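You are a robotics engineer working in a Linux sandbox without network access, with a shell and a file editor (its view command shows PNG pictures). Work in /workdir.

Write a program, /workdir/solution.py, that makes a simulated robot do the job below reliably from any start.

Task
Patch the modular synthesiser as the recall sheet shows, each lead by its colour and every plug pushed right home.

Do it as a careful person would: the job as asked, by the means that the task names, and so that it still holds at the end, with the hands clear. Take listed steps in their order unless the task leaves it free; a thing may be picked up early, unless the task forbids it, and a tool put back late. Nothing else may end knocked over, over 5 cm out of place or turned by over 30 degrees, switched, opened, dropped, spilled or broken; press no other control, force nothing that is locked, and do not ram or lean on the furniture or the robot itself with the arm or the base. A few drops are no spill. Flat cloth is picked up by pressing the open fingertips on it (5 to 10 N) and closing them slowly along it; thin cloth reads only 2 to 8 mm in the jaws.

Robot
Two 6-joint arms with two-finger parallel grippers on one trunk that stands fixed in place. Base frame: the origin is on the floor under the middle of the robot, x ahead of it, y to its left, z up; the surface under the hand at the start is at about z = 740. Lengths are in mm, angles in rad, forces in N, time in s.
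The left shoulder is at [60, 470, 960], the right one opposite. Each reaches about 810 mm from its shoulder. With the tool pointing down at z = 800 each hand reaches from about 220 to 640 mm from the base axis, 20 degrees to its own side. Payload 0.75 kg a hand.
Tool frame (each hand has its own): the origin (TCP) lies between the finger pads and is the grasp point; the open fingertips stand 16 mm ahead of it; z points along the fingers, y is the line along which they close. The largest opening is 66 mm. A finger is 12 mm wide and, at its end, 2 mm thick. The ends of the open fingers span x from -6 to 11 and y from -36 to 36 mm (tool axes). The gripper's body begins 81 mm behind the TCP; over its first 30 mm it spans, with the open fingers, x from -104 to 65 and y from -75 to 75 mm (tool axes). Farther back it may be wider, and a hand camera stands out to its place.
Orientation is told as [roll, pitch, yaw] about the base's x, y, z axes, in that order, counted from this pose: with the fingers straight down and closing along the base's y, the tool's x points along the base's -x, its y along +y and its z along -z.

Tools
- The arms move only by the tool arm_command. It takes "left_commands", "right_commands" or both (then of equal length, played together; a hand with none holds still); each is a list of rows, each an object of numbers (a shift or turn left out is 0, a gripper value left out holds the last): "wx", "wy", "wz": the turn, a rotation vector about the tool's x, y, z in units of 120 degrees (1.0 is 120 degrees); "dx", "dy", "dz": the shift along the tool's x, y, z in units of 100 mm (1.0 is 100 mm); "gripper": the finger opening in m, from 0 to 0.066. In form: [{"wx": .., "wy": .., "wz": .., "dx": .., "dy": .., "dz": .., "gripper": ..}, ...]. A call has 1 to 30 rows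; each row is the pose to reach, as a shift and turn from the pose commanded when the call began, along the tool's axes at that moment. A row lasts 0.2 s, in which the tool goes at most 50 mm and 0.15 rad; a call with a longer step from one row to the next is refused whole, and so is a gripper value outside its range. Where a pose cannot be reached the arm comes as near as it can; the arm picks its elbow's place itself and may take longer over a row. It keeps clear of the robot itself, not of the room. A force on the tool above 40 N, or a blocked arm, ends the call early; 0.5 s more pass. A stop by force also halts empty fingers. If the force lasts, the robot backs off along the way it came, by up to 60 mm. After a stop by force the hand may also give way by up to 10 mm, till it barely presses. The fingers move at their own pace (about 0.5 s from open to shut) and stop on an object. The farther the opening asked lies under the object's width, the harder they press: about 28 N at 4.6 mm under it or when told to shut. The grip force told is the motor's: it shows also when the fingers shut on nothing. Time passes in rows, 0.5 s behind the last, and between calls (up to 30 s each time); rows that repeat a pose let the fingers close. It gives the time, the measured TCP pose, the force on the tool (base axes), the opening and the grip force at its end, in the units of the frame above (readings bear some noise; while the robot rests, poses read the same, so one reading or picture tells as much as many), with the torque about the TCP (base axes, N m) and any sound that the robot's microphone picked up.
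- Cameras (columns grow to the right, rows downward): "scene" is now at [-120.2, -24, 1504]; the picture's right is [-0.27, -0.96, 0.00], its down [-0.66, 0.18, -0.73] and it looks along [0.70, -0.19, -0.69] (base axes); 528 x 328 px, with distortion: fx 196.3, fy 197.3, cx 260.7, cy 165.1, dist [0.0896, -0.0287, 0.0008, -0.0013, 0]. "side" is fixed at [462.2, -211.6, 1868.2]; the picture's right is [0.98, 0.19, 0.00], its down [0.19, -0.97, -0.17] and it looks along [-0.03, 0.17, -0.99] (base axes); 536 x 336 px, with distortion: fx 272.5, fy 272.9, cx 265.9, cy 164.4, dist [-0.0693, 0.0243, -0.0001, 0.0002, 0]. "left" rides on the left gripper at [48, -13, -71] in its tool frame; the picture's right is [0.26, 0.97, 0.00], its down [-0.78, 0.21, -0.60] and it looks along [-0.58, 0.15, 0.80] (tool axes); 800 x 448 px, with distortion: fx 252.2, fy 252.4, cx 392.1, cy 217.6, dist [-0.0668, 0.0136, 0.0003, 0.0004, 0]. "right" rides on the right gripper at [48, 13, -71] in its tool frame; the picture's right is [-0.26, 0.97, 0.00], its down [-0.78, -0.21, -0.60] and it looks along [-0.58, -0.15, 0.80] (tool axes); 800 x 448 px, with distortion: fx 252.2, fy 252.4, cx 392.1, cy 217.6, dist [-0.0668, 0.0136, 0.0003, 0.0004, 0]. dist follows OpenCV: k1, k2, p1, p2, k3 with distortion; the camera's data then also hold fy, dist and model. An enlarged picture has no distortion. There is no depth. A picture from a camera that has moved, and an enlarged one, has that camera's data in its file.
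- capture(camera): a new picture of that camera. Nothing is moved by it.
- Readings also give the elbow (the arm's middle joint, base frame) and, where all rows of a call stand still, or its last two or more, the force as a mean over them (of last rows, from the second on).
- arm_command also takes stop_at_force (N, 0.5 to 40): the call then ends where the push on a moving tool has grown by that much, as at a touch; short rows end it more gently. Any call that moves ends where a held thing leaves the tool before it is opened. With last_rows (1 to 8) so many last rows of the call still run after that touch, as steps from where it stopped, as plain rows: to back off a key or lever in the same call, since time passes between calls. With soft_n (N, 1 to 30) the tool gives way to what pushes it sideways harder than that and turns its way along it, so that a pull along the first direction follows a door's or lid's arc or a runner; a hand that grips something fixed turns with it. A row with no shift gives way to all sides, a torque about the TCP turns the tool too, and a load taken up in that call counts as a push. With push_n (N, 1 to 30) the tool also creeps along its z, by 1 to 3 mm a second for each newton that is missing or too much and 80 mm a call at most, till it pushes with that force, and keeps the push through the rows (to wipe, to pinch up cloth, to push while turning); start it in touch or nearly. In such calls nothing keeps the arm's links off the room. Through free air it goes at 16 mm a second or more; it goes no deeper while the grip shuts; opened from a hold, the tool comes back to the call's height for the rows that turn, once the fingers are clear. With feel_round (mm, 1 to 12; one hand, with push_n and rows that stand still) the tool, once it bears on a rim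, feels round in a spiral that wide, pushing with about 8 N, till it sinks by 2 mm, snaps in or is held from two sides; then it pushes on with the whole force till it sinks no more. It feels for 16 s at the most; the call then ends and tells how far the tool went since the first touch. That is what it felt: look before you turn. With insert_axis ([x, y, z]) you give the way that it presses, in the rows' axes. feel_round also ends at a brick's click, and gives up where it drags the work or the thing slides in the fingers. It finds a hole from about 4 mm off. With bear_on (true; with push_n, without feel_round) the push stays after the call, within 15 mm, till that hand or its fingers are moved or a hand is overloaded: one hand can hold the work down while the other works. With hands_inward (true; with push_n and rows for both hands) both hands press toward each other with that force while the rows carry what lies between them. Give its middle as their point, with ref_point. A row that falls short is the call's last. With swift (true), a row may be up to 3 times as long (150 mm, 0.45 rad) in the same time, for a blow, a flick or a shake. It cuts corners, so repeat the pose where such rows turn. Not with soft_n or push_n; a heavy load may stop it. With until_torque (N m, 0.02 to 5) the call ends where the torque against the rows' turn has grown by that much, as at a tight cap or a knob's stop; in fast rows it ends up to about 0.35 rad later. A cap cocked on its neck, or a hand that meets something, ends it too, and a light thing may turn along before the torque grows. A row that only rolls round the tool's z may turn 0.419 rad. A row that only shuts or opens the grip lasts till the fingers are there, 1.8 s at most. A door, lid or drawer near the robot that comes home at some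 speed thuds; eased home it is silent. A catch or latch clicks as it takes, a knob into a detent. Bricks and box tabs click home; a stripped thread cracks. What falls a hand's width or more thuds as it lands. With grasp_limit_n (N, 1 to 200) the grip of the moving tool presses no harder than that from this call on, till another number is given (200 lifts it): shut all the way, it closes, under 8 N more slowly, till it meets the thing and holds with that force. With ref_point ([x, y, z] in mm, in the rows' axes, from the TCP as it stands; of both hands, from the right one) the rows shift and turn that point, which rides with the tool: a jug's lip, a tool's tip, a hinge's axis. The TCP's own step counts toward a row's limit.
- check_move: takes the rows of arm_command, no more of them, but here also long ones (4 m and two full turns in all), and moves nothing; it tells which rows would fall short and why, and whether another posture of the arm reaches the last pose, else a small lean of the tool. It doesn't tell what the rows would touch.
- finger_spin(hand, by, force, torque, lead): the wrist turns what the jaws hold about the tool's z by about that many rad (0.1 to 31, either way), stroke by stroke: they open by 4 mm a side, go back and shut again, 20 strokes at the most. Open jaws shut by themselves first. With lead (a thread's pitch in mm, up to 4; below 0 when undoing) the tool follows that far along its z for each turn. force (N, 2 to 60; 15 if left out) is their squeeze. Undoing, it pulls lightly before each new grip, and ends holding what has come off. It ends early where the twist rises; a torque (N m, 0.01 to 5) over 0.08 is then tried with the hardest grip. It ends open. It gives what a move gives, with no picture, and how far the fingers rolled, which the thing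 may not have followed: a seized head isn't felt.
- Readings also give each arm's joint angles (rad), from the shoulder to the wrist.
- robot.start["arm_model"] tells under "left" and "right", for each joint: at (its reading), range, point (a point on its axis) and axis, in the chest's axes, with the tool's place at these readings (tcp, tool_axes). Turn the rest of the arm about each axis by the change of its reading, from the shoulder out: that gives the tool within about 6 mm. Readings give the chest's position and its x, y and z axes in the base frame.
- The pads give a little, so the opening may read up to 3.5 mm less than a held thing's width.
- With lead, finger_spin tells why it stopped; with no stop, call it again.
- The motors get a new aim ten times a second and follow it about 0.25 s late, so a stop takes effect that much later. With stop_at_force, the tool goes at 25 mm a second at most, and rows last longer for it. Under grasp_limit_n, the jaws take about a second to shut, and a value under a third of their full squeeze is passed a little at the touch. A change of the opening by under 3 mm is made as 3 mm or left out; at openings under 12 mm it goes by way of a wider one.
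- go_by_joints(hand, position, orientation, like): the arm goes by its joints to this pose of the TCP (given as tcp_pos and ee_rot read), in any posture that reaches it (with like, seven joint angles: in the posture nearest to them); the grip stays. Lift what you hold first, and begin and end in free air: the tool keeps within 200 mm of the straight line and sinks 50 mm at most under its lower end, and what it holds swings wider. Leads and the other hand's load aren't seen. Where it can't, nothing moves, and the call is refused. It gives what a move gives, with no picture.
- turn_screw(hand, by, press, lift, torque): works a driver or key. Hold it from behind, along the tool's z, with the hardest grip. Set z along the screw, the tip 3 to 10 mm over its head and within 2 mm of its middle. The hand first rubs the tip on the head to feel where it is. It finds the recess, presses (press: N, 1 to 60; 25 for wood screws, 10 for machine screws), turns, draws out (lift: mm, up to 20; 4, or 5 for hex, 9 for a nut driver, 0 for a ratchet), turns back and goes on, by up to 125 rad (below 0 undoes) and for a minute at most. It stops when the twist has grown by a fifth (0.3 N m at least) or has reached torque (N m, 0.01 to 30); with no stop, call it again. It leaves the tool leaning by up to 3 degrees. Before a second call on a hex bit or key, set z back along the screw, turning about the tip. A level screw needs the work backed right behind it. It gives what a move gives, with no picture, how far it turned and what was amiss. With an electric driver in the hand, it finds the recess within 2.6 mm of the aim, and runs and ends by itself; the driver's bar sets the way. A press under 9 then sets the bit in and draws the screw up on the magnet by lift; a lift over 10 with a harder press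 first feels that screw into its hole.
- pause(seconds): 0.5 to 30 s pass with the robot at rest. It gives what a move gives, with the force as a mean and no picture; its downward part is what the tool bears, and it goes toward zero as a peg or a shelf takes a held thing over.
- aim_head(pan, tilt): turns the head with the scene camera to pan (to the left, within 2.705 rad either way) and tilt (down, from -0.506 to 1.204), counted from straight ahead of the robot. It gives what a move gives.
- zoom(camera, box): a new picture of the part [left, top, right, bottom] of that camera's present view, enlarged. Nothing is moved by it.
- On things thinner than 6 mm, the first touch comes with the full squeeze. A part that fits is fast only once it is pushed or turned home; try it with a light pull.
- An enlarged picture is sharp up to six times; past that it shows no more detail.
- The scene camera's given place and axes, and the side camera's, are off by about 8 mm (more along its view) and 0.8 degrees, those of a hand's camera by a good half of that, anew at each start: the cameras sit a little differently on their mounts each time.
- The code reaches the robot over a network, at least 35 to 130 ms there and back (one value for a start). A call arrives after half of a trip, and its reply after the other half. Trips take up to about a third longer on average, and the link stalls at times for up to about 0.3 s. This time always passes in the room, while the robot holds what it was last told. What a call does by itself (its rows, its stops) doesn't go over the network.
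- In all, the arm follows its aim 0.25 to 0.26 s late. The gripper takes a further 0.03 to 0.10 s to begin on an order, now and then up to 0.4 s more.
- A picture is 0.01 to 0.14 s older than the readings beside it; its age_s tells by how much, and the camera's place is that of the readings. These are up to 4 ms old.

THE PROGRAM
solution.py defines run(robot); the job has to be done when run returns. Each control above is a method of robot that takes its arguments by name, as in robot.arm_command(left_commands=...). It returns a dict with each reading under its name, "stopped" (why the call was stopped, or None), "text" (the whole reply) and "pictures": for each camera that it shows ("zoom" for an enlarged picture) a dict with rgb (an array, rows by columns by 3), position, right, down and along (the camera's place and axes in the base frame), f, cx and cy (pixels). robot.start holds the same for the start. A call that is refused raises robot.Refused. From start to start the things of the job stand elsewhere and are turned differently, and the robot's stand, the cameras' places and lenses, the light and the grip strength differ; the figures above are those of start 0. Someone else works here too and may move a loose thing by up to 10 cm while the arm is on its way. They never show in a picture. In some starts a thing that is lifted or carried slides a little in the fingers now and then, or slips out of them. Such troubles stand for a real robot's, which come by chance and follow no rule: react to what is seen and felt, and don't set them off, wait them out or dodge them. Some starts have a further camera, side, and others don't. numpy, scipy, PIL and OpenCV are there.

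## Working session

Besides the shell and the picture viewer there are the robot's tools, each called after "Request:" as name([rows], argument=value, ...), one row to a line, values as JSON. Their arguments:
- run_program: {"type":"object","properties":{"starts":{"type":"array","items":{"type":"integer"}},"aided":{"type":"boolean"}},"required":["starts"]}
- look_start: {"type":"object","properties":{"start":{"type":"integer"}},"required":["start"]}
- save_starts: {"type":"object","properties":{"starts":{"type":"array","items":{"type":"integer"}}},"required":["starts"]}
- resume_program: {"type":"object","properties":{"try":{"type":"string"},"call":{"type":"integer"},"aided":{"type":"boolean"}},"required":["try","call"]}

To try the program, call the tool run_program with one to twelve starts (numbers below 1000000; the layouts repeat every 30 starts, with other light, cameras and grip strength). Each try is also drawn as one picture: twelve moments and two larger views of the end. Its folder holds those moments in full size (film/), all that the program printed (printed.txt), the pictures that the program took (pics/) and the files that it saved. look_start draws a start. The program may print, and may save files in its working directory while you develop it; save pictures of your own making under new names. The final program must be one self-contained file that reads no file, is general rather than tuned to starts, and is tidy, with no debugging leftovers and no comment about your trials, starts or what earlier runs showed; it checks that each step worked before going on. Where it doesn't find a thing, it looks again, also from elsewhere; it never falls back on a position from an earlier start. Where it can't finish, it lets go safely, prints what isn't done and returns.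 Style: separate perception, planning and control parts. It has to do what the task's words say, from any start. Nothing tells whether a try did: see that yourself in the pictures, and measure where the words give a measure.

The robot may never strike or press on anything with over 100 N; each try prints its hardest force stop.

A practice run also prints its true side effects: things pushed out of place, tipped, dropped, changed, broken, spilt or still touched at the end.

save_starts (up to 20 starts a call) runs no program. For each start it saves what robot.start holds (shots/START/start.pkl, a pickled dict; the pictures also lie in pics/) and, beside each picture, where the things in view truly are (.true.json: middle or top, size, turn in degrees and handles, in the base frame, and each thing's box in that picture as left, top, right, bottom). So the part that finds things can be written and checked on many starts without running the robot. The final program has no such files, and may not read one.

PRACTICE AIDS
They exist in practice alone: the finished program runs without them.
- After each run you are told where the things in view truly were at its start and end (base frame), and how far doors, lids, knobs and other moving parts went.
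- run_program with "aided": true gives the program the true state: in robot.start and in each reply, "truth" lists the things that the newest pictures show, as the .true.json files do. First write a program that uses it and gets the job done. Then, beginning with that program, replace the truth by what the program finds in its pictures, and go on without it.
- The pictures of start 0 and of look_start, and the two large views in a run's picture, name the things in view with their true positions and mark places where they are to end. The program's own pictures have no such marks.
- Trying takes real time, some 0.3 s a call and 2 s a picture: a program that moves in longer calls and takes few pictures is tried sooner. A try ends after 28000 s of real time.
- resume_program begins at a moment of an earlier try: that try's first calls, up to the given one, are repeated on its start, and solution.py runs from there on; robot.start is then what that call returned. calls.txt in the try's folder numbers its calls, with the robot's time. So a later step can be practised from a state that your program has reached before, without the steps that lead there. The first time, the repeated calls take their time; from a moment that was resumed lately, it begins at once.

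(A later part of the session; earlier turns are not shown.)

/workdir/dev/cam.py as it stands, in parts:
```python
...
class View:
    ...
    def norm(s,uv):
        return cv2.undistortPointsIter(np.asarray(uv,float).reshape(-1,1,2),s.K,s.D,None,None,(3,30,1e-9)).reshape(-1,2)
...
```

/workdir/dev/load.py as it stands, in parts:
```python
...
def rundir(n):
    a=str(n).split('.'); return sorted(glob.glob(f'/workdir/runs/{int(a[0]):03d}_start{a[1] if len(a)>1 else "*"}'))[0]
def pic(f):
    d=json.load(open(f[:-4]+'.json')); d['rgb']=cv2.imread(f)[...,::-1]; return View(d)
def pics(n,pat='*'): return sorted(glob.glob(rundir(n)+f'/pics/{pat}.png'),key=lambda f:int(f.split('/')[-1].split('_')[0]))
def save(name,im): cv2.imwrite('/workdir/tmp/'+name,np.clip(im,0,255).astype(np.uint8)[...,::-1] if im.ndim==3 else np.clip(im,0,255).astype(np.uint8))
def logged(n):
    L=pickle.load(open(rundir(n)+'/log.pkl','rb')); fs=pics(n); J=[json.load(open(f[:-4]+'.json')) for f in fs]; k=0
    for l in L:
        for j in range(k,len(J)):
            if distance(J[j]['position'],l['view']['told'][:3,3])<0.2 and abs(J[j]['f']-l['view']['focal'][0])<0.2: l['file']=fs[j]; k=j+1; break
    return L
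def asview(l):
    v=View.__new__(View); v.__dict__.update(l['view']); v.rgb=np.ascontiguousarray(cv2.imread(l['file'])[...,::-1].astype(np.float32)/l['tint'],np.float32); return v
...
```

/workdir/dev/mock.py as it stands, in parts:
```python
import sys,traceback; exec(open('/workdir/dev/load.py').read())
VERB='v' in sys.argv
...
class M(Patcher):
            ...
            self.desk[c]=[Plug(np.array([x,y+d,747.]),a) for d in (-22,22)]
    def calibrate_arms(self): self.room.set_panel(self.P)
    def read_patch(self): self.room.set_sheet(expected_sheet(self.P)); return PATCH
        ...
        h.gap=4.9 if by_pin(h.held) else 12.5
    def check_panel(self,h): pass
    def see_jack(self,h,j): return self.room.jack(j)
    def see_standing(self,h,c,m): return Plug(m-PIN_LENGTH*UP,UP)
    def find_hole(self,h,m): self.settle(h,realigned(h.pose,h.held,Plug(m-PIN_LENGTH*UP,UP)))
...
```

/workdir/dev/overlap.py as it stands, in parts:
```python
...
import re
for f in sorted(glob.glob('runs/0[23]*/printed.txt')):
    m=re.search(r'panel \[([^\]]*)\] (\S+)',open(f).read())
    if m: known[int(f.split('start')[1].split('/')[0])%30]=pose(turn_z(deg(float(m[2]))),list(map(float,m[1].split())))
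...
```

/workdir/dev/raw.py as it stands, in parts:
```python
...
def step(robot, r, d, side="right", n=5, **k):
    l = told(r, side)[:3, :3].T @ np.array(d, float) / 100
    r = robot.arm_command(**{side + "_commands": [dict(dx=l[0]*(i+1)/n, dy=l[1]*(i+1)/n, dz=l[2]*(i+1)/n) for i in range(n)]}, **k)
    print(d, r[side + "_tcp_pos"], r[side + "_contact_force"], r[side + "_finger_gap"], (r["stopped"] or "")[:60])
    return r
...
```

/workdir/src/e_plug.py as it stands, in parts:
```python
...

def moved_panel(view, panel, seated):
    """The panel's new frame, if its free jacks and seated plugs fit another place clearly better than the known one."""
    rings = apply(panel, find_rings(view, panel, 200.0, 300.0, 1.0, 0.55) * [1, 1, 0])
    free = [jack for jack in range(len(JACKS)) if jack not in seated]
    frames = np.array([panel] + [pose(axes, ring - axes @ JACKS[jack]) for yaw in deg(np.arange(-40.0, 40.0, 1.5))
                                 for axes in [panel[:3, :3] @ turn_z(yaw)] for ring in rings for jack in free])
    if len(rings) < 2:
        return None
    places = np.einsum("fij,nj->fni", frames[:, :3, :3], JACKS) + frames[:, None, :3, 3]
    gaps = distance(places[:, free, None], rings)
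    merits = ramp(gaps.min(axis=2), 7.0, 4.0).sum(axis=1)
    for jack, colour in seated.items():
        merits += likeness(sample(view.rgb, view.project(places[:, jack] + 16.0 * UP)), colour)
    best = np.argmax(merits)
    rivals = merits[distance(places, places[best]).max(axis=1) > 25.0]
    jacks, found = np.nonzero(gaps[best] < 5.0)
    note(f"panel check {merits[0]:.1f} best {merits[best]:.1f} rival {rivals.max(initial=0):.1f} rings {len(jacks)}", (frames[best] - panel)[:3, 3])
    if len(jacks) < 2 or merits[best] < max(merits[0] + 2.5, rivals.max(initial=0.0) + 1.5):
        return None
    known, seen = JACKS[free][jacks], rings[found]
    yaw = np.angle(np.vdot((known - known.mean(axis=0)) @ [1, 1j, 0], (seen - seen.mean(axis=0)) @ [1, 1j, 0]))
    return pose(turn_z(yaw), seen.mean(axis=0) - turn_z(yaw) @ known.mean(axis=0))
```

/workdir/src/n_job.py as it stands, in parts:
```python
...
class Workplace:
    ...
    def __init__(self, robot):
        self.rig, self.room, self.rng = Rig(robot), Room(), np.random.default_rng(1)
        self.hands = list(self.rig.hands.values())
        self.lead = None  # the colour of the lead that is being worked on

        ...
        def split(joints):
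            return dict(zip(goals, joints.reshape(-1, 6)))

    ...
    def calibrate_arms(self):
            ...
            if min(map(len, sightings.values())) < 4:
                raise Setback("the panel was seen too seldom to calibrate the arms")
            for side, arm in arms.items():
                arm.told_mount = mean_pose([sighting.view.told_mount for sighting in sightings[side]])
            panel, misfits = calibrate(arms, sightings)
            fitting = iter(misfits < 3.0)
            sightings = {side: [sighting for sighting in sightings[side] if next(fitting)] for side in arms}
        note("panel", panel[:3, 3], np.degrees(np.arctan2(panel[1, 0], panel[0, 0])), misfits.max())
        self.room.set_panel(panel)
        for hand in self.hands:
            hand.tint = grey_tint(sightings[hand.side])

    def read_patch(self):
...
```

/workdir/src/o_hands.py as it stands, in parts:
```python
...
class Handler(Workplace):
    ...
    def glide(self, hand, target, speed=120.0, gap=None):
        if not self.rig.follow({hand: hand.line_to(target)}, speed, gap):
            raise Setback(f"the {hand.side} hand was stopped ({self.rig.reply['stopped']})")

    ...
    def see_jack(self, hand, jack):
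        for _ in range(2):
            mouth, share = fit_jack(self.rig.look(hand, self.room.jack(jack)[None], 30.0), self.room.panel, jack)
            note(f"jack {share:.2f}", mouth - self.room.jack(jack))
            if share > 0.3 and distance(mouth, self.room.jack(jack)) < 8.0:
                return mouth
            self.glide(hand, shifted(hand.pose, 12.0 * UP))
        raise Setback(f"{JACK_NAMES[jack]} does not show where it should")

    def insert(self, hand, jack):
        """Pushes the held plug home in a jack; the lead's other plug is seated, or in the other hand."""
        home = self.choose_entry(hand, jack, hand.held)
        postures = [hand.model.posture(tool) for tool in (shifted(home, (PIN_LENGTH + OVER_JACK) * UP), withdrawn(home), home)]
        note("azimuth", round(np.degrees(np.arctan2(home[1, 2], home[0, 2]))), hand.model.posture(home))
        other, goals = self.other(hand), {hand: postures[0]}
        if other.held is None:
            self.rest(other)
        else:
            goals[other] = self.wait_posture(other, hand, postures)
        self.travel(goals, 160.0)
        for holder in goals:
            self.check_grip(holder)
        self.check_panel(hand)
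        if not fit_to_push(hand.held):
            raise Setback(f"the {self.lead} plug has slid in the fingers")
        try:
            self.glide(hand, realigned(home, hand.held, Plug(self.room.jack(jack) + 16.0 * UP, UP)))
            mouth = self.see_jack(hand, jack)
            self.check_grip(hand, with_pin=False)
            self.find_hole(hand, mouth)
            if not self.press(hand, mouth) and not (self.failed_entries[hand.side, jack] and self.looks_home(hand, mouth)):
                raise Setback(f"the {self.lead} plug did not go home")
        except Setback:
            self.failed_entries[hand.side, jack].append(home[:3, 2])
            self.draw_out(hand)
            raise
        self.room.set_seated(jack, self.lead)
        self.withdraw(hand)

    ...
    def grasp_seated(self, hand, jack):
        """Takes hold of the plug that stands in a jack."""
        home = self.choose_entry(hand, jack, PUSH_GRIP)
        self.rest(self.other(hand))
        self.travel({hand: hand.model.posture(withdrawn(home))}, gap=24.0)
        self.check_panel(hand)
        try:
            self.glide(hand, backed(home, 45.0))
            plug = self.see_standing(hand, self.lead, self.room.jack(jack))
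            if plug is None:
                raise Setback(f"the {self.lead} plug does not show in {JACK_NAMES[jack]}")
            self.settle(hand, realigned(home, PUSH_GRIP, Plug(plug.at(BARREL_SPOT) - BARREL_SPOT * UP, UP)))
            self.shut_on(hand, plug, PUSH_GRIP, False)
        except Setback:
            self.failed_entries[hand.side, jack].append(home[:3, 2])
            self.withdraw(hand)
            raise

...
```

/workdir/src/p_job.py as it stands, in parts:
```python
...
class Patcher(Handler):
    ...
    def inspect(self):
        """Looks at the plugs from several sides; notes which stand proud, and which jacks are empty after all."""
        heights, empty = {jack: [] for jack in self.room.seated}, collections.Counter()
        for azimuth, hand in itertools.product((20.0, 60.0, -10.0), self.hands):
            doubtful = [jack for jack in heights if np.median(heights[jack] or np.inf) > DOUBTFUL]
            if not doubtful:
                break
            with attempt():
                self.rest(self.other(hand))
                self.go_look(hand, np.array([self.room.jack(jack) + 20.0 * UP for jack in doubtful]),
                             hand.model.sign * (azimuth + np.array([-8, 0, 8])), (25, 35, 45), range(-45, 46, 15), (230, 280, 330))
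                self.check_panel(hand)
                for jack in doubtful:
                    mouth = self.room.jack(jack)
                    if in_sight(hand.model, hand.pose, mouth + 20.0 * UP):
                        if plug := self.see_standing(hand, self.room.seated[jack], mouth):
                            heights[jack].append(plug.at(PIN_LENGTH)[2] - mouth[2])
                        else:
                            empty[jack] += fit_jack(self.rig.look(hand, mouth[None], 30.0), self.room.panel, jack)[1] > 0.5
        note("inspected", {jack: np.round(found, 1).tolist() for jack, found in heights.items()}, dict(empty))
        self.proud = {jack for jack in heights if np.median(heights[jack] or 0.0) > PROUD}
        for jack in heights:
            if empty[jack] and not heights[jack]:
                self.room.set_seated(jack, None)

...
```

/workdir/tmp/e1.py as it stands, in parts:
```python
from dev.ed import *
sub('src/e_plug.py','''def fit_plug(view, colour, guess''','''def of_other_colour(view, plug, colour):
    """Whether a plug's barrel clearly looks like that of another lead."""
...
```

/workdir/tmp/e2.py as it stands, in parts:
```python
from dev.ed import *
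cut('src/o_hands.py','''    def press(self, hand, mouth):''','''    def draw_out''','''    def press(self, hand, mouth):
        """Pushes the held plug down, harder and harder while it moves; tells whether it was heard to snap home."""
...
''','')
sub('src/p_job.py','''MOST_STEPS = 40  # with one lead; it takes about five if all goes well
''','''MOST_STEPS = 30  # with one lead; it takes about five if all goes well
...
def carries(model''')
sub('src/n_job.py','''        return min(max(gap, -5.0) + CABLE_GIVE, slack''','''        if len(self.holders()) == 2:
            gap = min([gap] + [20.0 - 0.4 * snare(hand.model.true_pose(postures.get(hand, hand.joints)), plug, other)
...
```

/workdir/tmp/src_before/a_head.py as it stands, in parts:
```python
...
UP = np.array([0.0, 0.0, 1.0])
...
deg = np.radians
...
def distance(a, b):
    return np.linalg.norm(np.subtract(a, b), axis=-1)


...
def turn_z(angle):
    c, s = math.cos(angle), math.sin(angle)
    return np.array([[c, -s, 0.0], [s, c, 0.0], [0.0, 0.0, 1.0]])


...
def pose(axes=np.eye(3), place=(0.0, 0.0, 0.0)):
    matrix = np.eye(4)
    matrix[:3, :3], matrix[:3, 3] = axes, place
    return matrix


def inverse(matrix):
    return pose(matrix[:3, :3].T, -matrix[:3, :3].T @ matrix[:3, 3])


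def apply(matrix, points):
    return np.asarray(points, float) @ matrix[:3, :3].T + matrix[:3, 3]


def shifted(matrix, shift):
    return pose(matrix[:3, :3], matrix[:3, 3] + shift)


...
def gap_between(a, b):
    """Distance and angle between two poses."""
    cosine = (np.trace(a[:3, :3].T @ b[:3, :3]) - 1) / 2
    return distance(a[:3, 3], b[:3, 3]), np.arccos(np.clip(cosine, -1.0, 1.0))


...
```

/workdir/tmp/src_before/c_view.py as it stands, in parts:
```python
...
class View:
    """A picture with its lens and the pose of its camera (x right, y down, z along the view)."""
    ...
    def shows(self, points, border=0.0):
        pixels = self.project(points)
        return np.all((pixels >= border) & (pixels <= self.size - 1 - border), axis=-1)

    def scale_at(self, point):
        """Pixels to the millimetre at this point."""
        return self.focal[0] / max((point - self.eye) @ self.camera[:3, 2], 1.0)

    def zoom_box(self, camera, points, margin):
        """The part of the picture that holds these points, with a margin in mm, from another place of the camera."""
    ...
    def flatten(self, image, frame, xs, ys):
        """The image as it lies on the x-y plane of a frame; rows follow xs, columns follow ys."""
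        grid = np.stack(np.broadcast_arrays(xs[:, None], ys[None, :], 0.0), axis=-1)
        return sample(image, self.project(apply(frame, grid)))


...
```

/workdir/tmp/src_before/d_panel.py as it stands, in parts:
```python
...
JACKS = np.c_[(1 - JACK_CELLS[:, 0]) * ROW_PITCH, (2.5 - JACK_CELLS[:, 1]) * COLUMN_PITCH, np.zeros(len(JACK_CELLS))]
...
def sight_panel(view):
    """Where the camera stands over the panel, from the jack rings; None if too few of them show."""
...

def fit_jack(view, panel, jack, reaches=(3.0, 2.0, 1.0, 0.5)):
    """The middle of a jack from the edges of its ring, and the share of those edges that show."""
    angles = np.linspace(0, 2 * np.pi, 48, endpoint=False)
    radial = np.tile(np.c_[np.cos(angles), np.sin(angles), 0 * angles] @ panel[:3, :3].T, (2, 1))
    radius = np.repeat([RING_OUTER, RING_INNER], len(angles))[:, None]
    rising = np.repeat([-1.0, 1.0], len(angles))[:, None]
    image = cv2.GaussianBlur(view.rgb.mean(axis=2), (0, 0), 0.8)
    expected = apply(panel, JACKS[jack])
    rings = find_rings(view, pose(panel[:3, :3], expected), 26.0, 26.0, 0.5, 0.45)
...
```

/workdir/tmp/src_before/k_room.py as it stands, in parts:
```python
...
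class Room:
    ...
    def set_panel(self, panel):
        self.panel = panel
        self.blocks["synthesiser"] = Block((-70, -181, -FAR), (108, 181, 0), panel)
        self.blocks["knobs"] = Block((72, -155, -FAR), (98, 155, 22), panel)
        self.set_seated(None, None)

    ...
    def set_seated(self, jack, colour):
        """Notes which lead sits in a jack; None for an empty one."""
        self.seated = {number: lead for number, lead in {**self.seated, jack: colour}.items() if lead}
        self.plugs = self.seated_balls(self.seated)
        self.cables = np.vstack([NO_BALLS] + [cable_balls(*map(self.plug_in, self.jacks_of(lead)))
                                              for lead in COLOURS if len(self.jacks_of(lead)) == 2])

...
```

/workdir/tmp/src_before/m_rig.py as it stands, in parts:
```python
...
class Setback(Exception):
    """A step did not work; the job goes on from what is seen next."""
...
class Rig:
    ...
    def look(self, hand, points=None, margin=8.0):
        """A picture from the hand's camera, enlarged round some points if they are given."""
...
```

```bash
cd /workdir; python3 - <<'EOF'
from dev.ed import *
cut('src/e_plug.py','\n\ndef moved_panel',None,'\n')
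sub('src/d_panel.py','''def fit_jack(''','''def markings(view, frame, xs, ys):
    """What is marked on the x-y plane of a frame, free of the light on it; zero where the view does not show it."""
    grey = view.rgb.mean(axis=2)
    grey = cv2.GaussianBlur(np.log(grey + 12.0), (0, 0), max(0.4 * view.scale_at(frame[:3, 3]), 0.5))
    flat, shown = (view.flatten(image, frame, xs, ys) for image in (grey, np.ones_like(grey)))
    detail = (cv2.GaussianBlur(flat, (0, 0), 1.0) - cv2.GaussianBlur(flat, (0, 0), 3.5)) * (cv2.blur(shown, (15, 15)) > 0.99)
    return detail / np.sqrt(cv2.GaussianBlur(detail ** 2, (0, 0), 8.0) + 0.05 ** 2)


class PanelFace:
    """What the bare panel looks like from above, to find it again among the cables if it is shifted."""

    HALF_SIZE, REACH = np.array([70, 178]), 150

    def __init__(self, sightings):
        xs, ys = (np.arange(-half, half + 1.0) for half in self.HALF_SIZE)
        self.face = np.mean([markings(s.view, s.view.camera @ inverse(s.camera_on_panel), xs, ys) for s in sightings], axis=0)

    def search(self, view, panel, reach, yaws, step):
        """The frame near this one on which the view fits the face best, and how well it does."""
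        half = round(np.linalg.norm(self.HALF_SIZE)) + reach + 2
        steps, fits = np.arange(-half, half + 1.0), []
        image, size = markings(view, panel, steps, steps), 2 * (self.HALF_SIZE + reach) // step + 1
        for yaw in yaws:
            axes = turn_z(yaw)[1::-1, 1::-1]
            turned = cv2.warpAffine(image, np.c_[step * axes, half - axes @ (self.HALF_SIZE + reach)[::-1]], size[::-1].tolist(),
                                    flags=cv2.INTER_LINEAR | cv2.WARP_INVERSE_MAP)
            merits = cv2.matchTemplate(turned, self.face[::step, ::step].copy(), cv2.TM_CCORR_NORMED)
            shift = np.multiply(np.unravel_index(np.argmax(merits), merits.shape), step) - reach
            fits.append((merits.max(), panel @ pose(turn_z(yaw)) @ pose(place=[*shift, 0.0])))
        return max(fits, key=lambda fit: fit[0])

    def find(self, view, panel):
        """The panel's frame, if the view clearly shows it away from the known one."""
        known, _ = self.search(view, panel, 3, deg(np.arange(-1.0, 1.1, 0.5)), 1)
        _, frame = self.search(view, panel, self.REACH, deg(np.arange(-40.0, 40.1, 1.6)), 2)
        merit, frame = self.search(view, frame, 3, deg(np.arange(-1.25, 1.3, 0.25)), 1)
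        note(f"panel check {known:.2f} best {merit:.2f}", (frame - panel)[:2, 3], np.degrees(gap_between(frame, panel)[1]).round(1))
        return frame if merit > max(0.3, 1.2 * known) else None


def fit_jack(''')
EOF
cat > dev/face.py <<'EOF'
exec(open("dev/load.py").read()); import re
note=lambda *a:print(*a,end=' | ')
for r in sys.argv[1:]:
    L=logged(r); m=re.search(r'panel \[([^\]]*)\] (\S+)',open(rundir(r)+'/printed.txt').read()); P=pose(turn_z(deg(float(m[2]))),list(map(float,m[1].split())))
    S=[s for l in L[:20] if l['tag']=='calibrate_arms' and (s:=sight_panel(asview(l)))]
    F=PanelFace(S); save('face.png',128+F.face*80); print('\n',r,len(S)); t=time.time(); n=0
    for k,l in enumerate(L):
        if l['tag']=='check_panel' and 'file' in l and n<22:
            n+=1; print(k,end=' '); F.find(asview(l),P)
    print((time.time()-t)/n)
EOF
python3 dev/face.py 34.41 34.45 34.42 | sed 's/panel check//g'
```

```text
 34.41 12
32  0.00 best 0.11 [142.05 -47.01] 11.4 | 42  0.12 best 0.13 [  45.37 -142.2 ] 1.8 | 69  0.02 best 0.10 [121.57 -65.74] 12.0 | 86  0.21 best 0.21 [2.01 1.96] 0.8 | 122  0.37 best 0.38 [0. 0.] 0.2 | 132  0.15 best 0.35 [0.86 6.03] 0.2 | 162  0.36 best 0.36 [-0.03  1.  ] 0.2 | 166  0.00 best 0.11 [152.28  36.48] 12.5 | 215  0.04 best 0.12 [115.66 -93.84] 12.3 | 219  0.07 best 0.12 [  78.98 -126.18] 0.2 | 249  0.21 best 0.21 [-0.02  1.  ] 0.2 | 253  0.26 best 0.32 [0.88 5.02] 0.2 | 258  0.65 best 0.65 [0. 0.] 0.0 | 271  0.56 best 0.56 [0. 0.] 0.0 | 277  0.52 best 0.52 [0. 0.] 0.0 | 280  0.35 best 0.35 [0. 0.] 0.0 | 284  0.54 best 0.54 [0. 0.] 0.0 | 287  0.28 best 0.28 [-2.   -0.05] 0.5 | 0.2652231454849243

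 34.45 12
32  0.08 best 0.09 [-9.75 -7.48] 4.4 | 42  0.49 best 0.49 [0. 0.] 0.0 | 77  0.59 best 0.59 [0.01 1.  ] 0.0 | 87  0.56 best 0.56 [0.01 1.  ] 0.0 | 111  0.01 best 0.03 [130.08  42.39] 38.8 | 121  0.00 best 0.11 [  54.52 -146.74] 3.4 | 142  0.23 best 0.23 [ 2.   -0.02] 0.5 | 151  0.35 best 0.35 [ 0.04 -1.04] 0.3 | 157  0.02 best 0.41 [-16.65 -16.33] 0.8 | 161  0.06 best 0.25 [-16.65 -16.35] 0.8 | 165  0.05 best 0.38 [-16.19 -16.84] 0.8 | 169  0.05 best 0.46 [-17.65 -16.3 ] 1.1 | 173  0.04 best 0.35 [-16.19 -16.81] 0.8 | 177  0.03 best 0.35 [-16.64 -16.32] 0.6 | 181  0.03 best 0.36 [-15.18 -16.84] 1.0 | 185  0.06 best 0.24 [-16.65 -16.35] 0.8 | 189  0.02 best 0.32 [-16.19 -16.81] 0.8 | 193  0.04 best 0.44 [-17.65 -16.3 ] 1.1 | 197  0.04 best 0.38 [-16.19 -16.84] 0.8 | 201  0.03 best 0.35 [-16.65 -16.33] 0.8 | 205  0.04 best 0.26 [-16.19 -16.81] 0.8 | 209  0.05 best 0.24 [-16.65 -16.35] 0.8 | 0.23844403570348566

 34.42 12
78  0.00 best 0.05 [90.88 94.35] 40.3 | 88  0.02 best 0.05 [164.79  -0.45] 40.3 | 343  0.01 best 0.09 [ -3.86 103.83] 8.3 | 352  0.00 best 0.06 [-45.43 173.95] 14.7 | 361  0.02 best 0.52 [36.18 16.71] 10.7 | 370  0.02 best 0.16 [80.94 21.42] 11.5 | 379  0.05 best 0.73 [36.31 15.72] 11.0 | 386  0.04 best 0.72 [36.31 15.72] 11.0 | 396  0.00 best 0.12 [ -1.94 124.84] 30.2 | 430  0.00 best 0.20 [80.94 21.42] 11.2 | 439  0.02 best 0.30 [35.06 17.59] 10.7 | 448  0.02 best 0.30 [37.3  15.84] 11.0 | 457  0.00 best 0.18 [80.81 22.4 ] 10.7 | 466  0.03 best 0.26 [36.05 17.71] 11.0 | 493  0.00 best 0.10 [ 100.93 -135.31] 11.5 | 503  0.03 best 0.30 [36.31 15.72] 11.0 | 510  0.00 best 0.17 [80.08 20.3 ] 11.0 | 567  0.02 best 0.53 [36.31 15.72] 11.0 | 571  0.02 best 0.36 [36.18 16.71] 11.2 | 578  0.02 best 0.41 [35.18 16.59] 11.2 | 606  0.05 best 0.57 [37.42 14.85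] 11.0 | 611  0.03 best 0.62 [39.54 14.13] 11.7 | 0.25166484442624176
```

```bash
cd /workdir; python3 - <<'EOF'
from dev.ed import *
cut('src/d_panel.py','''    def find(self, view, panel):''','''def fit_jack(''','''    def find(self, view, panel):
        """The panel's frame as the view shows it; the known one if too little of the panel shows."""
        _, frame = self.search(view, panel, self.REACH, deg(np.arange(-40.0, 40.1, 1.6)), 2)
        merit, frame = self.search(view, frame, 3, deg(np.arange(-1.25, 1.3, 0.25)), 1)
        note(f"panel check {merit:.2f}", (frame - panel)[:2, 3], np.degrees(gap_between(frame, panel)[1]).round(1)) if merit > 0.25 else None
        return frame if merit > 0.28 else panel


''')
cut('src/n_job.py','''    def check_panel''',None,'''    def check_panel(self, hand, within=9.0):
        """Looks whether the synthesiser has been shifted; if so, notes its new place and breaks off the step."""
        panel = self.face.find(self.rig.look(hand), self.room.panel)
        if distance(apply(panel, JACKS), apply(self.room.panel, JACKS)).mean() > within:
            self.room.set_panel(panel)
            raise Setback("the synthesiser has been shifted")

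''')
sub('src/n_job.py','''        self.room.set_panel(panel)
        for hand in self.hands:
            hand.tint''','''        self.room.set_panel(panel)
        self.face = PanelFace(sum(sightings.values(), []))
        for hand in self.hands:
            hand.tint''')
sub('src/n_job.py','''        self.lead = None  # the colour''','''        self.face = None
        self.lead = None  # the colour''')
sub('src/o_hands.py','''            self.glide(hand, shifted(hand.pose, 12.0 * UP))
        raise''','''            self.check_panel(hand, 4.0)
            self.glide(hand, shifted(hand.pose, 12.0 * UP))
        raise''')
sub('src/o_hands.py','''            if plug is None:
                raise Setback(f"the {self.lead} plug does not show in {JACK''','''            if plug is None:
                self.check_panel(hand, 3.0)
                if self.looks_empty(hand, jack):
                    self.room.set_seated(jack, None)
                raise Setback(f"the {self.lead} plug does not show in {JACK''')
sub('src/o_hands.py','''    def see_standing(self''','''    def looks_empty(self, hand, jack):
        mouth, share = fit_jack(self.rig.look(hand, self.room.jack(jack)[None], 30.0), self.room.panel, jack)
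        note(f"empty? {share:.2f}", mouth - self.room.jack(jack))
        return share > 0.55 and distance(mouth, self.room.jack(jack)) < 6.0

    def see_standing(self''')
sub('src/p_job.py','''empty[jack] += fit_jack(self.rig.look(hand, mouth[None], 30.0), self.room.panel, jack)[1] > 0.5''','''empty[jack] += self.looks_empty(hand, jack)''')
sub('src/p_job.py','''                self.check_panel(hand)
                for jack in doubtful''','''                self.check_panel(hand, 4.0)
                for jack in doubtful''')
sub('dev/mock.py','def check_panel(self,h): pass','def check_panel(self,h,*a): pass')
EOF
grep -h "jack 0\.\|jack 1\." runs/034*/printed.txt | awk '{print $2}' | sort -n | tr '\n' ' '; python3 dev/overlap.py | awk 'NF>5'
```

```text
0.00 0.00 0.00 0.00 0.00 0.00 0.00 0.00 0.00 0.00 0.00 0.00 0.46 0.53 0.57 0.58 0.59 0.59 0.60 0.60 0.60 0.61 0.61 0.61 0.61 0.61 0.62 0.62 0.64 0.64 0.64 0.64 0.64 0.64 0.64 0.64 0.64 0.65 0.65 0.65 0.65 0.65 0.65 0.65 0.65 0.65 0.65 0.65 0.66 0.66 0.66 0.66 0.66 0.66 0.66 0.66 0.66 0.67 0.67 0.67 0.67 0.67 0.67 0.67 0.68 0.68 0.68 0.68 0.68 0.68 0.69 0.69 0.69 0.70 0.70 0.70 0.70 0.70 0.71 0.71 0.71 0.72 0.73 0.73 0.73 0.74 0.74 2 run [285. -55. 800.] g:10
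4 run [ 445. -104.  800.] g:-2
8 side [389. -34. 808.] b:5 g:29
9 side [395.   1. 794.] b:88
10 side [393.  -9. 795.] g:9
12 run [420.  57. 800.] g:52
20 side [402.  46. 804.] b:-2
25 side [ 452. -105.  800.]
26 side [ 370. -149.  796.]
28 side [358. -47. 797.] y:30 g:54
```

```bash
cd /workdir; ls shots/8/pics shots/9/pics shots/12/pics shots/28/pics | tr '\n' ' '; ls -d runs/*start9 runs/*start38; cat dev/raw.py; ls dev/ex*
```

```text
shots/12/pics: 000_left.json 000_left.png 000_left.true.json 000_right.json 000_right.png 000_right.true.json 000_scene.json 000_scene.png 000_scene.true.json 000_side.json 000_side.png 000_side.true.json  shots/28/pics: 000_left.json 000_left.png 000_left.true.json 000_right.json 000_right.png 000_right.true.json 000_scene.json 000_scene.png 000_scene.true.json 000_side.json 000_side.png 000_side.true.json  shots/8/pics: 000_left.json 000_left.png 000_left.true.json 000_right.json 000_right.png 000_right.true.json 000_scene.json 000_scene.png 000_scene.true.json 000_side.json 000_side.png 000_side.true.json  shots/9/pics: 000_left.json 000_left.png 000_left.true.json 000_right.json 000_right.png 000_right.true.json 000_scene.json 000_scene.png 000_scene.true.json 000_side.json 000_side.png 000_side.true.json runs/017_start9
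runs/018_start38

def told(r, side="right"):
    return pose(Rotation.from_euler("xyz", r[f"{side}_ee_rot"]).as_matrix() @ FINGERS_DOWN, r[f"{side}_tcp_pos"])
def step(robot, r, d, side="right", n=5, **k):
    l = told(r, side)[:3, :3].T @ np.array(d, float) / 100
    r = robot.arm_command(**{side + "_commands": [dict(dx=l[0]*(i+1)/n, dy=l[1]*(i+1)/n, dz=l[2]*(i+1)/n) for i in range(n)]}, **k)
    print(d, r[side + "_tcp_pos"], r[side + "_contact_force"], r[side + "_finger_gap"], (r["stopped"] or "")[:60])
    return r
def shot(robot, pts, cams=("side", "scene")):
    for cam in cams:
        try:
            v = View(next(iter(robot.capture(camera=cam)["pictures"].values())))
            robot.zoom(camera=cam, box=v.zoom_box(v.camera, np.array(pts, float), 40.0))
        except Exception as e: print(cam, e)
dev/ex10.py
dev/ex11.py
dev/ex12.py
dev/ex13.py
dev/ex14.py
dev/ex15.py
dev/ex16.py
dev/ex17.py
dev/ex18.py
dev/ex19.py
dev/ex2.py
dev/ex3.py
dev/ex4.py
dev/ex5.py
dev/ex6.py
dev/ex7.py
dev/ex8.py
dev/ex9.py
```

```bash
cd /workdir; sed -i 's/return share > 0.55 and distance(mouth/return share > 0.5 and distance(mouth/' src/o_hands.py; cat > tmp/rawx.py <<'EOF'

def run(robot):
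    P = {8: (389, -34), 9: (395, 1), 12: (420, 57), 28: (358, -47), 2: (285, -55), 10: (393, -9)}
    for cam in ("side", "scene"):
        try:
            v = View(next(iter(robot.capture(camera=cam)["pictures"].values())))
        except Exception: continue
        for y in (-230, 230):
            robot.zoom(camera=cam, box=v.zoom_box(v.camera, np.array([[330, y-150, 740], [690, y+150, 740], [330, y+150, 740], [690, y-150, 740.]]), 10.0))
        break
EOF
cat src/a_head.py src/c_view.py tmp/rawx.py > solution.py; ls runs/017_start9/pics | head -40 | tr '\n' ' '; tail -5 runs/017_start9/printed.txt | cut -c1-200
```

```text
000_left.json 000_left.png 000_right.json 000_right.png 000_scene.json 000_scene.png 000_side.json 000_side.png 003_zoom.json 003_zoom.png 004_right.json 004_right.png 009_right.json 009_right.png 013_right.json 013_right.png 017_right.json 017_right.png 021_right.json 021_right.png 025_right.json 025_right.png 028_right.json 028_right.png 033_left.json 033_left.png 037_left.json 037_left.png 041_left.json 041_left.png 045_left.json 045_left.png 049_left.json 049_left.png 053_left.json 053_left.png 056_zoom.json 056_zoom.png 057_left.json 057_left.png [391.76  12.14 800.  ] 5.23083376489806 [0.18 0.29 0.58 0.38 0.76 0.76 0.36 0.39 0.14 0.31 0.35 0.2 ]
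t 66.0 43.79894185066223
t 83.0
real 55.002235412597656
```

Request:
run_program(starts=[8,9,12,28])

```text
start 8: the program ran to its end; ended at 0 s after 3 calls; force stops 0; side effects: none; picture: runs/039_start8/film.png
truly, at the start (base frame, mm): yellow patch lead middle [472.0, 217.0, 743.0]; yellow patch plug middle [587.0, 273.0, 747.0], turned 106.0 degrees; yellow patch plug middle [600.0, 230.0, 747.0], turned 106.0 degrees; white patch lead middle [383.0, -393.0, 743.0]; white patch plug middle [506.0, -361.0, 747.0], turned 94.0 degrees; white patch plug middle [510.0, -406.0, 747.0], turned 94.0 degrees; blue patch lead middle [367.0, 171.0, 744.0]; blue patch plug middle [480.0, 235.0, 747.0], turned 105.0 degrees; blue patch plug middle [494.0, 183.0, 747.0], turned 106.0 degrees; green patch lead middle [456.0, -227.0, 743.0]; green patch plug middle [582.0, -249.0, 747.0], turned 70.0 degrees; green patch plug middle [566.0, -291.0, 747.0], turned 70.0 degrees; red patch lead middle [267.0, 484.0, 743.0]; red patch plug middle [386.0, 439.0, 747.0], turned 59.0 degrees; red patch plug middle [363.0, 400.0, 747.0], turned 59.0 degrees; purple patch lead middle [302.0, -551.0, 743.0]
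truly, at the end (base frame, mm): yellow patch lead middle [472.0, 217.0, 743.0]; yellow patch plug middle [587.0, 273.0, 747.0], turned 106.0 degrees; yellow patch plug middle [600.0, 230.0, 747.0], turned 106.0 degrees; white patch lead middle [383.0, -393.0, 743.0]; white patch plug middle [506.0, -361.0, 747.0], turned 94.0 degrees; white patch plug middle [510.0, -406.0, 747.0], turned 94.0 degrees; blue patch lead middle [367.0, 171.0, 744.0]; blue patch plug middle [480.0, 235.0, 747.0], turned 105.0 degrees; blue patch plug middle [494.0, 183.0, 747.0], turned 106.0 degrees; green patch lead middle [456.0, -227.0, 743.0]; green patch plug middle [582.0, -249.0, 747.0], turned 70.0 degrees; green patch plug middle [566.0, -291.0, 747.0], turned 70.0 degrees; red patch lead middle [267.0, 484.0, 743.0]; red patch plug middle [386.0, 439.0, 747.0], turned 59.0 degrees; red patch plug middle [363.0, 400.0, 747.0], turned 59.0 degrees; purple patch lead middle [302.0, -551.0, 743.0]

start 9: the program ran to its end; ended at 0 s after 3 calls; force stops 0; side effects: none; picture: runs/039_start9/film.png
truly, at the start (base frame, mm): yellow patch lead middle [343.0, 341.0, 743.0]; yellow patch plug middle [471.0, 356.0, 747.0], turned 87.0 degrees; yellow patch plug middle [468.0, 311.0, 747.0], turned 87.0 degrees; white patch lead middle [513.0, -233.0, 743.0]; white patch plug middle [639.0, -210.0, 747.0], turned 90.0 degrees; white patch plug middle [639.0, -255.0, 747.0], turned 90.0 degrees; blue patch lead middle [467.0, 95.0, 743.0]; blue patch plug middle [573.0, 167.0, 747.0], turned 115.0 degrees; blue patch plug middle [591.0, 126.0, 747.0], turned 115.0 degrees; green patch lead middle [343.0, -260.0, 743.0]; green patch plug middle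 [470.0, -238.0, 747.0], turned 86.0 degrees; green patch plug middle [468.0, -282.0, 747.0], turned 90.0 degrees; red patch lead middle [445.0, 434.0, 743.0]; red patch plug middle [571.0, 454.0, 747.0], turned 89.0 degrees; red patch plug middle [570.0, 409.0, 747.0], turned 89.0 degrees; purple patch lead middle [525.0, -349.0, 743.0]
truly, at the end (base frame, mm): yellow patch lead middle [343.0, 341.0, 743.0]; yellow patch plug middle [471.0, 356.0, 747.0], turned 87.0 degrees; yellow patch plug middle [468.0, 311.0, 747.0], turned 87.0 degrees; white patch lead middle [513.0, -233.0, 743.0]; white patch plug middle [639.0, -210.0, 747.0], turned 90.0 degrees; white patch plug middle [639.0, -255.0, 747.0], turned 90.0 degrees; blue patch lead middle [467.0, 95.0, 743.0]; blue patch plug middle [573.0, 167.0, 747.0], turned 115.0 degrees; blue patch plug middle [591.0, 126.0, 747.0], turned 115.0 degrees; green patch lead middle [343.0, -260.0, 743.0]; green patch plug middle [470.0, -238.0, 747.0], turned 86.0 degrees; green patch plug middle [468.0, -282.0, 747.0], turned 90.0 degrees; red patch lead middle [445.0, 434.0, 743.0]; red patch plug middle [571.0, 454.0, 747.0], turned 89.0 degrees; red patch plug middle [570.0, 409.0, 747.0], turned 89.0 degrees; purple patch lead middle [525.0, -349.0, 743.0]

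start 12: the program ran to its end; ended at 0 s after 3 calls; force stops 0; side effects: none; picture: runs/039_start12/film.png
truly, at the start (base frame, mm): yellow patch lead middle [468.0, 372.0, 743.0]; yellow patch plug middle [592.0, 402.0, 747.0], turned 94.0 degrees; yellow patch plug middle [595.0, 357.0, 747.0], turned 94.0 degrees; white patch lead middle [416.0, -291.0, 743.0]; white patch plug middle [540.0, -260.0, 747.0], turned 94.0 degrees; white patch plug middle [543.0, -305.0, 747.0], turned 94.0 degrees; blue patch lead middle [433.0, 293.0, 743.0]; blue patch plug middle [559.0, 316.0, 747.0], turned 90.0 degrees; blue patch plug middle [559.0, 271.0, 747.0], turned 90.0 degrees; green patch lead middle [498.0, -108.0, 743.0]; green patch plug middle [626.0, -116.0, 747.0], turned 76.0 degrees; green patch plug middle [615.0, -160.0, 747.0], turned 76.0 degrees; red patch lead middle [328.0, 550.0, 743.0]; red patch plug middle [441.0, 491.0, 747.0], turned 52.0 degrees; red patch plug middle [414.0, 456.0, 747.0], turned 52.0 degrees; purple patch lead middle [539.0, -200.0, 743.0]
truly, at the end (base frame, mm): yellow patch lead middle [468.0, 372.0, 743.0]; yellow patch plug middle [592.0, 402.0, 747.0], turned 94.0 degrees; yellow patch plug middle [595.0, 357.0, 747.0], turned 94.0 degrees; white patch lead middle [416.0, -291.0, 743.0]; white patch plug middle [540.0, -260.0, 747.0], turned 94.0 degrees; white patch plug middle [543.0, -305.0, 747.0], turned 94.0 degrees; blue patch lead middle [433.0, 293.0, 743.0]; blue patch plug middle [559.0, 316.0, 747.0], turned 90.0 degrees; blue patch plug middle [559.0, 271.0, 747.0], turned 90.0 degrees; green patch lead middle [498.0, -108.0, 743.0]; green patch plug middle [626.0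, -116.0, 747.0], turned 76.0 degrees; green patch plug middle [615.0, -160.0, 747.0], turned 76.0 degrees; red patch lead middle [328.0, 550.0, 743.0]; red patch plug middle [441.0, 491.0, 747.0], turned 52.0 degrees; red patch plug middle [414.0, 456.0, 747.0], turned 52.0 degrees; purple patch lead middle [539.0, -200.0, 743.0]

start 28: the program ran to its end; ended at 0 s after 3 calls; force stops 0; side effects: none; picture: runs/039_start28/film.png
truly, at the start (base frame, mm): yellow patch lead middle [495.0, 140.0, 743.0]; yellow patch plug middle [588.0, 230.0, 747.0], turned 125.0 degrees; yellow patch plug middle [612.0, 192.0, 747.0], turned 123.0 degrees; white patch lead middle [367.0, -381.0, 743.0]; white patch plug middle [492.0, -357.0, 747.0], turned 90.0 degrees; white patch plug middle [492.0, -402.0, 747.0], turned 90.0 degrees; blue patch lead middle [291.0, 251.0, 744.0]; blue patch plug middle [417.0, 278.0, 747.0], turned 86.0 degrees; blue patch plug middle [418.0, 231.0, 747.0], turned 93.0 degrees; green patch lead middle [423.0, -218.0, 743.0]; green patch plug middle [548.0, -244.0, 747.0], turned 70.0 degrees; green patch plug middle [531.0, -286.0, 747.0], turned 67.0 degrees; red patch lead middle [413.0, 281.0, 743.0]; red patch plug middle [520.0, 351.0, 747.0], turned 113.0 degrees; red patch plug middle [537.0, 310.0, 747.0], turned 113.0 degrees; purple patch lead middle [315.0, -457.0, 743.0]
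truly, at the end (base frame, mm): yellow patch lead middle [495.0, 140.0, 743.0]; yellow patch plug middle [588.0, 230.0, 747.0], turned 125.0 degrees; yellow patch plug middle [612.0, 192.0, 747.0], turned 123.0 degrees; white patch lead middle [367.0, -381.0, 743.0]; white patch plug middle [492.0, -357.0, 747.0], turned 90.0 degrees; white patch plug middle [492.0, -402.0, 747.0], turned 90.0 degrees; blue patch lead middle [291.0, 251.0, 744.0]; blue patch plug middle [417.0, 278.0, 747.0], turned 86.0 degrees; blue patch plug middle [418.0, 231.0, 747.0], turned 93.0 degrees; green patch lead middle [423.0, -218.0, 743.0]; green patch plug middle [548.0, -244.0, 747.0], turned 70.0 degrees; green patch plug middle [531.0, -286.0, 747.0], turned 67.0 degrees; red patch lead middle [413.0, 281.0, 743.0]; red patch plug middle [520.0, 351.0, 747.0], turned 113.0 degrees; red patch plug middle [537.0, 310.0, 747.0], turned 113.0 degrees; purple patch lead middle [315.0, -457.0, 743.0]
```

```bash
cd /workdir; python3 - <<'EOF'
exec(open("dev/load.py").read())
ims=[]
for s,ys in ((8,[(-1,-230)]),(9,[(1,130)]),(12,[(-1,-150)]),(28,[(-1,-230),(1,170)])):
    fs=pics(f'39.{s}','*zoom')
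    for sg,y in ys:
        v=pic(fs[0 if sg<0 else 1]); xs=np.arange(680,270,-1.0); yy=np.arange(y+130,y-130,-1.0)
        im=v.flatten(v.rgb,pose(place=[0,0,744.]),xs,yy); im=np.clip(im*1.3,0,255).astype(np.uint8).copy(); cv2.putText(im,str(s),(5,20),0,0.6,(255,255,0),2); ims.append(im)
save('m.png',np.hstack(ims))
EOF
```

```text
(no output)
```

View /workdir/tmp/m.png

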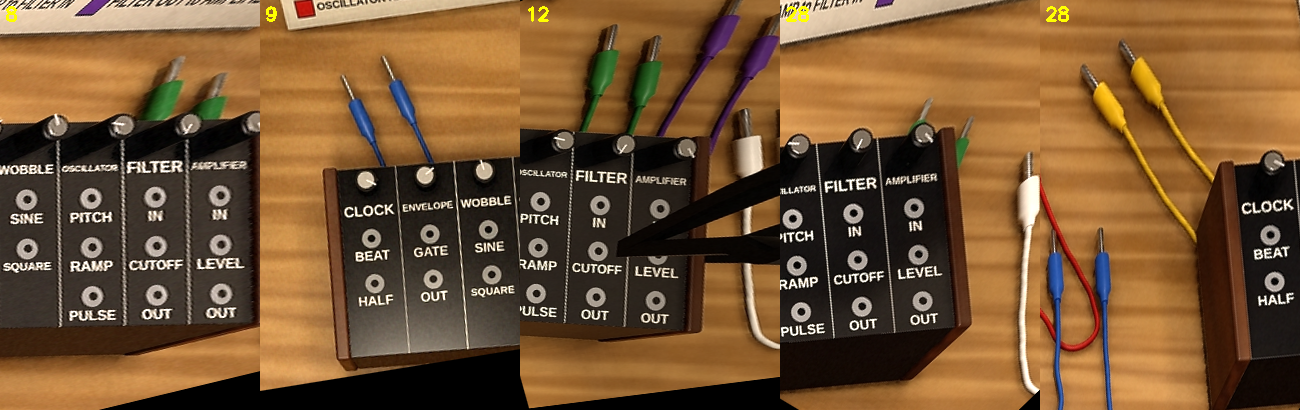

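```bash
cd /workdir; for r in 037_start42 038_start42; do echo $r; cat runs/$r/printed.txt | cut -c1-150 | head -40; ls runs/$r/pics | grep png | tr '\n' ' '; done
```

```text
037_start42
[0, 0, 25] [596.0, -151.7, 764.3] [3.4, 1.9, -1.8] 12.2 
[-3, -30, 2] [589.4, -174.9, 767.0] [3.3, 3.7, -1.9] 12.2 
[-3, -30, 2] [579.2, -196.1, 768.0] [1.9, 5.8, -2.6] 12.2 
[-3, -30, 2] [572.0, -216.1, 770.0] [0.6, 7.0, -3.0] 12.2 
[-3, -30, 2] [567.3, -239.1, 771.7] [-1.1, 8.7, -3.2] 12.2 
[-3, -30, 2] [564.5, -266.1, 775.8] [-0.3, 9.4, -2.9] 12.2 
[-3, -30, 2] [561.4, -292.7, 778.9] [-0.2, 10.7, -2.3] 12.2 
[-3, -30, 2] [558.5, -320.6, 781.8] [-0.6, 12.0, -3.3] 12.2 
[-3, -30, 2] [555.6, -343.7, 785.4] [0.6, 12.5, -3.7] 12.2 
[-3, -30, 2] [548.6, -349.6, 786.5] [1.2, 19.7, -4.4] 12.2 
[-3, -30, 2] [544.3, -343.5, 787.0] [-1.7, 1.3, -0.2] 12.2 stopped in row 3 (right hand): the arm was blocked; the comm
405_zoom.png 407_side.png 408_zoom.png 412_side.png 413_zoom.png 416_side.png 417_zoom.png 420_side.png 421_zoom.png 424_side.png 425_zoom.png 429_side.png 430_zoom.png 038_start42
[0, 0, 25] [595.6, -152.4, 763.4] [2.9, 1.6, -1.9] 12.2 
[8, -30, 1] [593.8, -166.9, 763.1] [1.6, 4.8, -2.2] 12.2 
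[8, -30, 1] [594.6, -187.8, 763.7] [-0.1, 5.8, -1.7] 12.2 
[8, -30, 1] [600.0, -209.1, 764.2] [0.1, 7.2, -2.4] 12.2 
[8, -30, 1] [606.2, -232.7, 765.2] [-1.5, 8.4, -2.5] 12.2 
[8, -30, 1] [613.7, -258.2, 767.7] [-0.3, 9.8, -2.8] 12.2 
[8, -30, 1] [620.9, -283.0, 770.3] [-0.3, 10.7, -1.9] 12.2 
pull 12 [626.3, -300.8, 771.5] [-1.8, 10.4, -2.5] 12.2 
pull 16 [631.5, -322.8, 772.8] [-9.6, 12.5, -2.9] 12.2 
pull 20 [631.1, -316.5, 774.9] [0.5, 1.9, -1.6] 12.2 stopped in row 6 (right hand): the arm was blocked; the comm
pull 24 [633.6, -321.0, 774.6] [-12.6, 13.9, -1.0] 12.2 
pull 28 [632.4, -314.1, 773.3] [2.6, 1.9, -0.9] 12.2 stopped in row 3 (right hand): the arm was blocked; the comm
pull 30 [634.2, -318.7, 775.3] [-12.8, 12.5, -1.1] 12.2 
pull 30 [633.5, -311.6, 774.7] [1.9, 1.8, -0.6] 12.2 stopped in row 3 (right hand): the arm was blocked; the comm
406_zoom.png 415_side.png 416_zoom.png 420_side.png 421_zoom.png 423_side.png 424_zoom.png 426_side.png 427_zoom.png 430_side.png 431_zoom.png 433_side.png 434_zoom.png 
```

```bash
cd /workdir; python3 - <<'EOF'
exec(open("dev/load.py").read())
ims=[]
for r in ('37.42','38.42'):
    row=[]
    for f in pics(r,'*zoom')[:6]:
        v=pic(f); xs=np.arange(680,400,-1.0); yy=np.arange(-30,-280,-1.0)
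        im=v.flatten(v.rgb,pose(place=[0,0,744.]),xs,yy); im=np.clip(im*1.3,0,255).astype(np.uint8).copy(); row.append(im)
    ims.append(np.hstack(row))
save('m.png',np.vstack(ims)); print(pic(f).eye)
EOF
```

```text
[ 652.2  130.3 1951.9]
```

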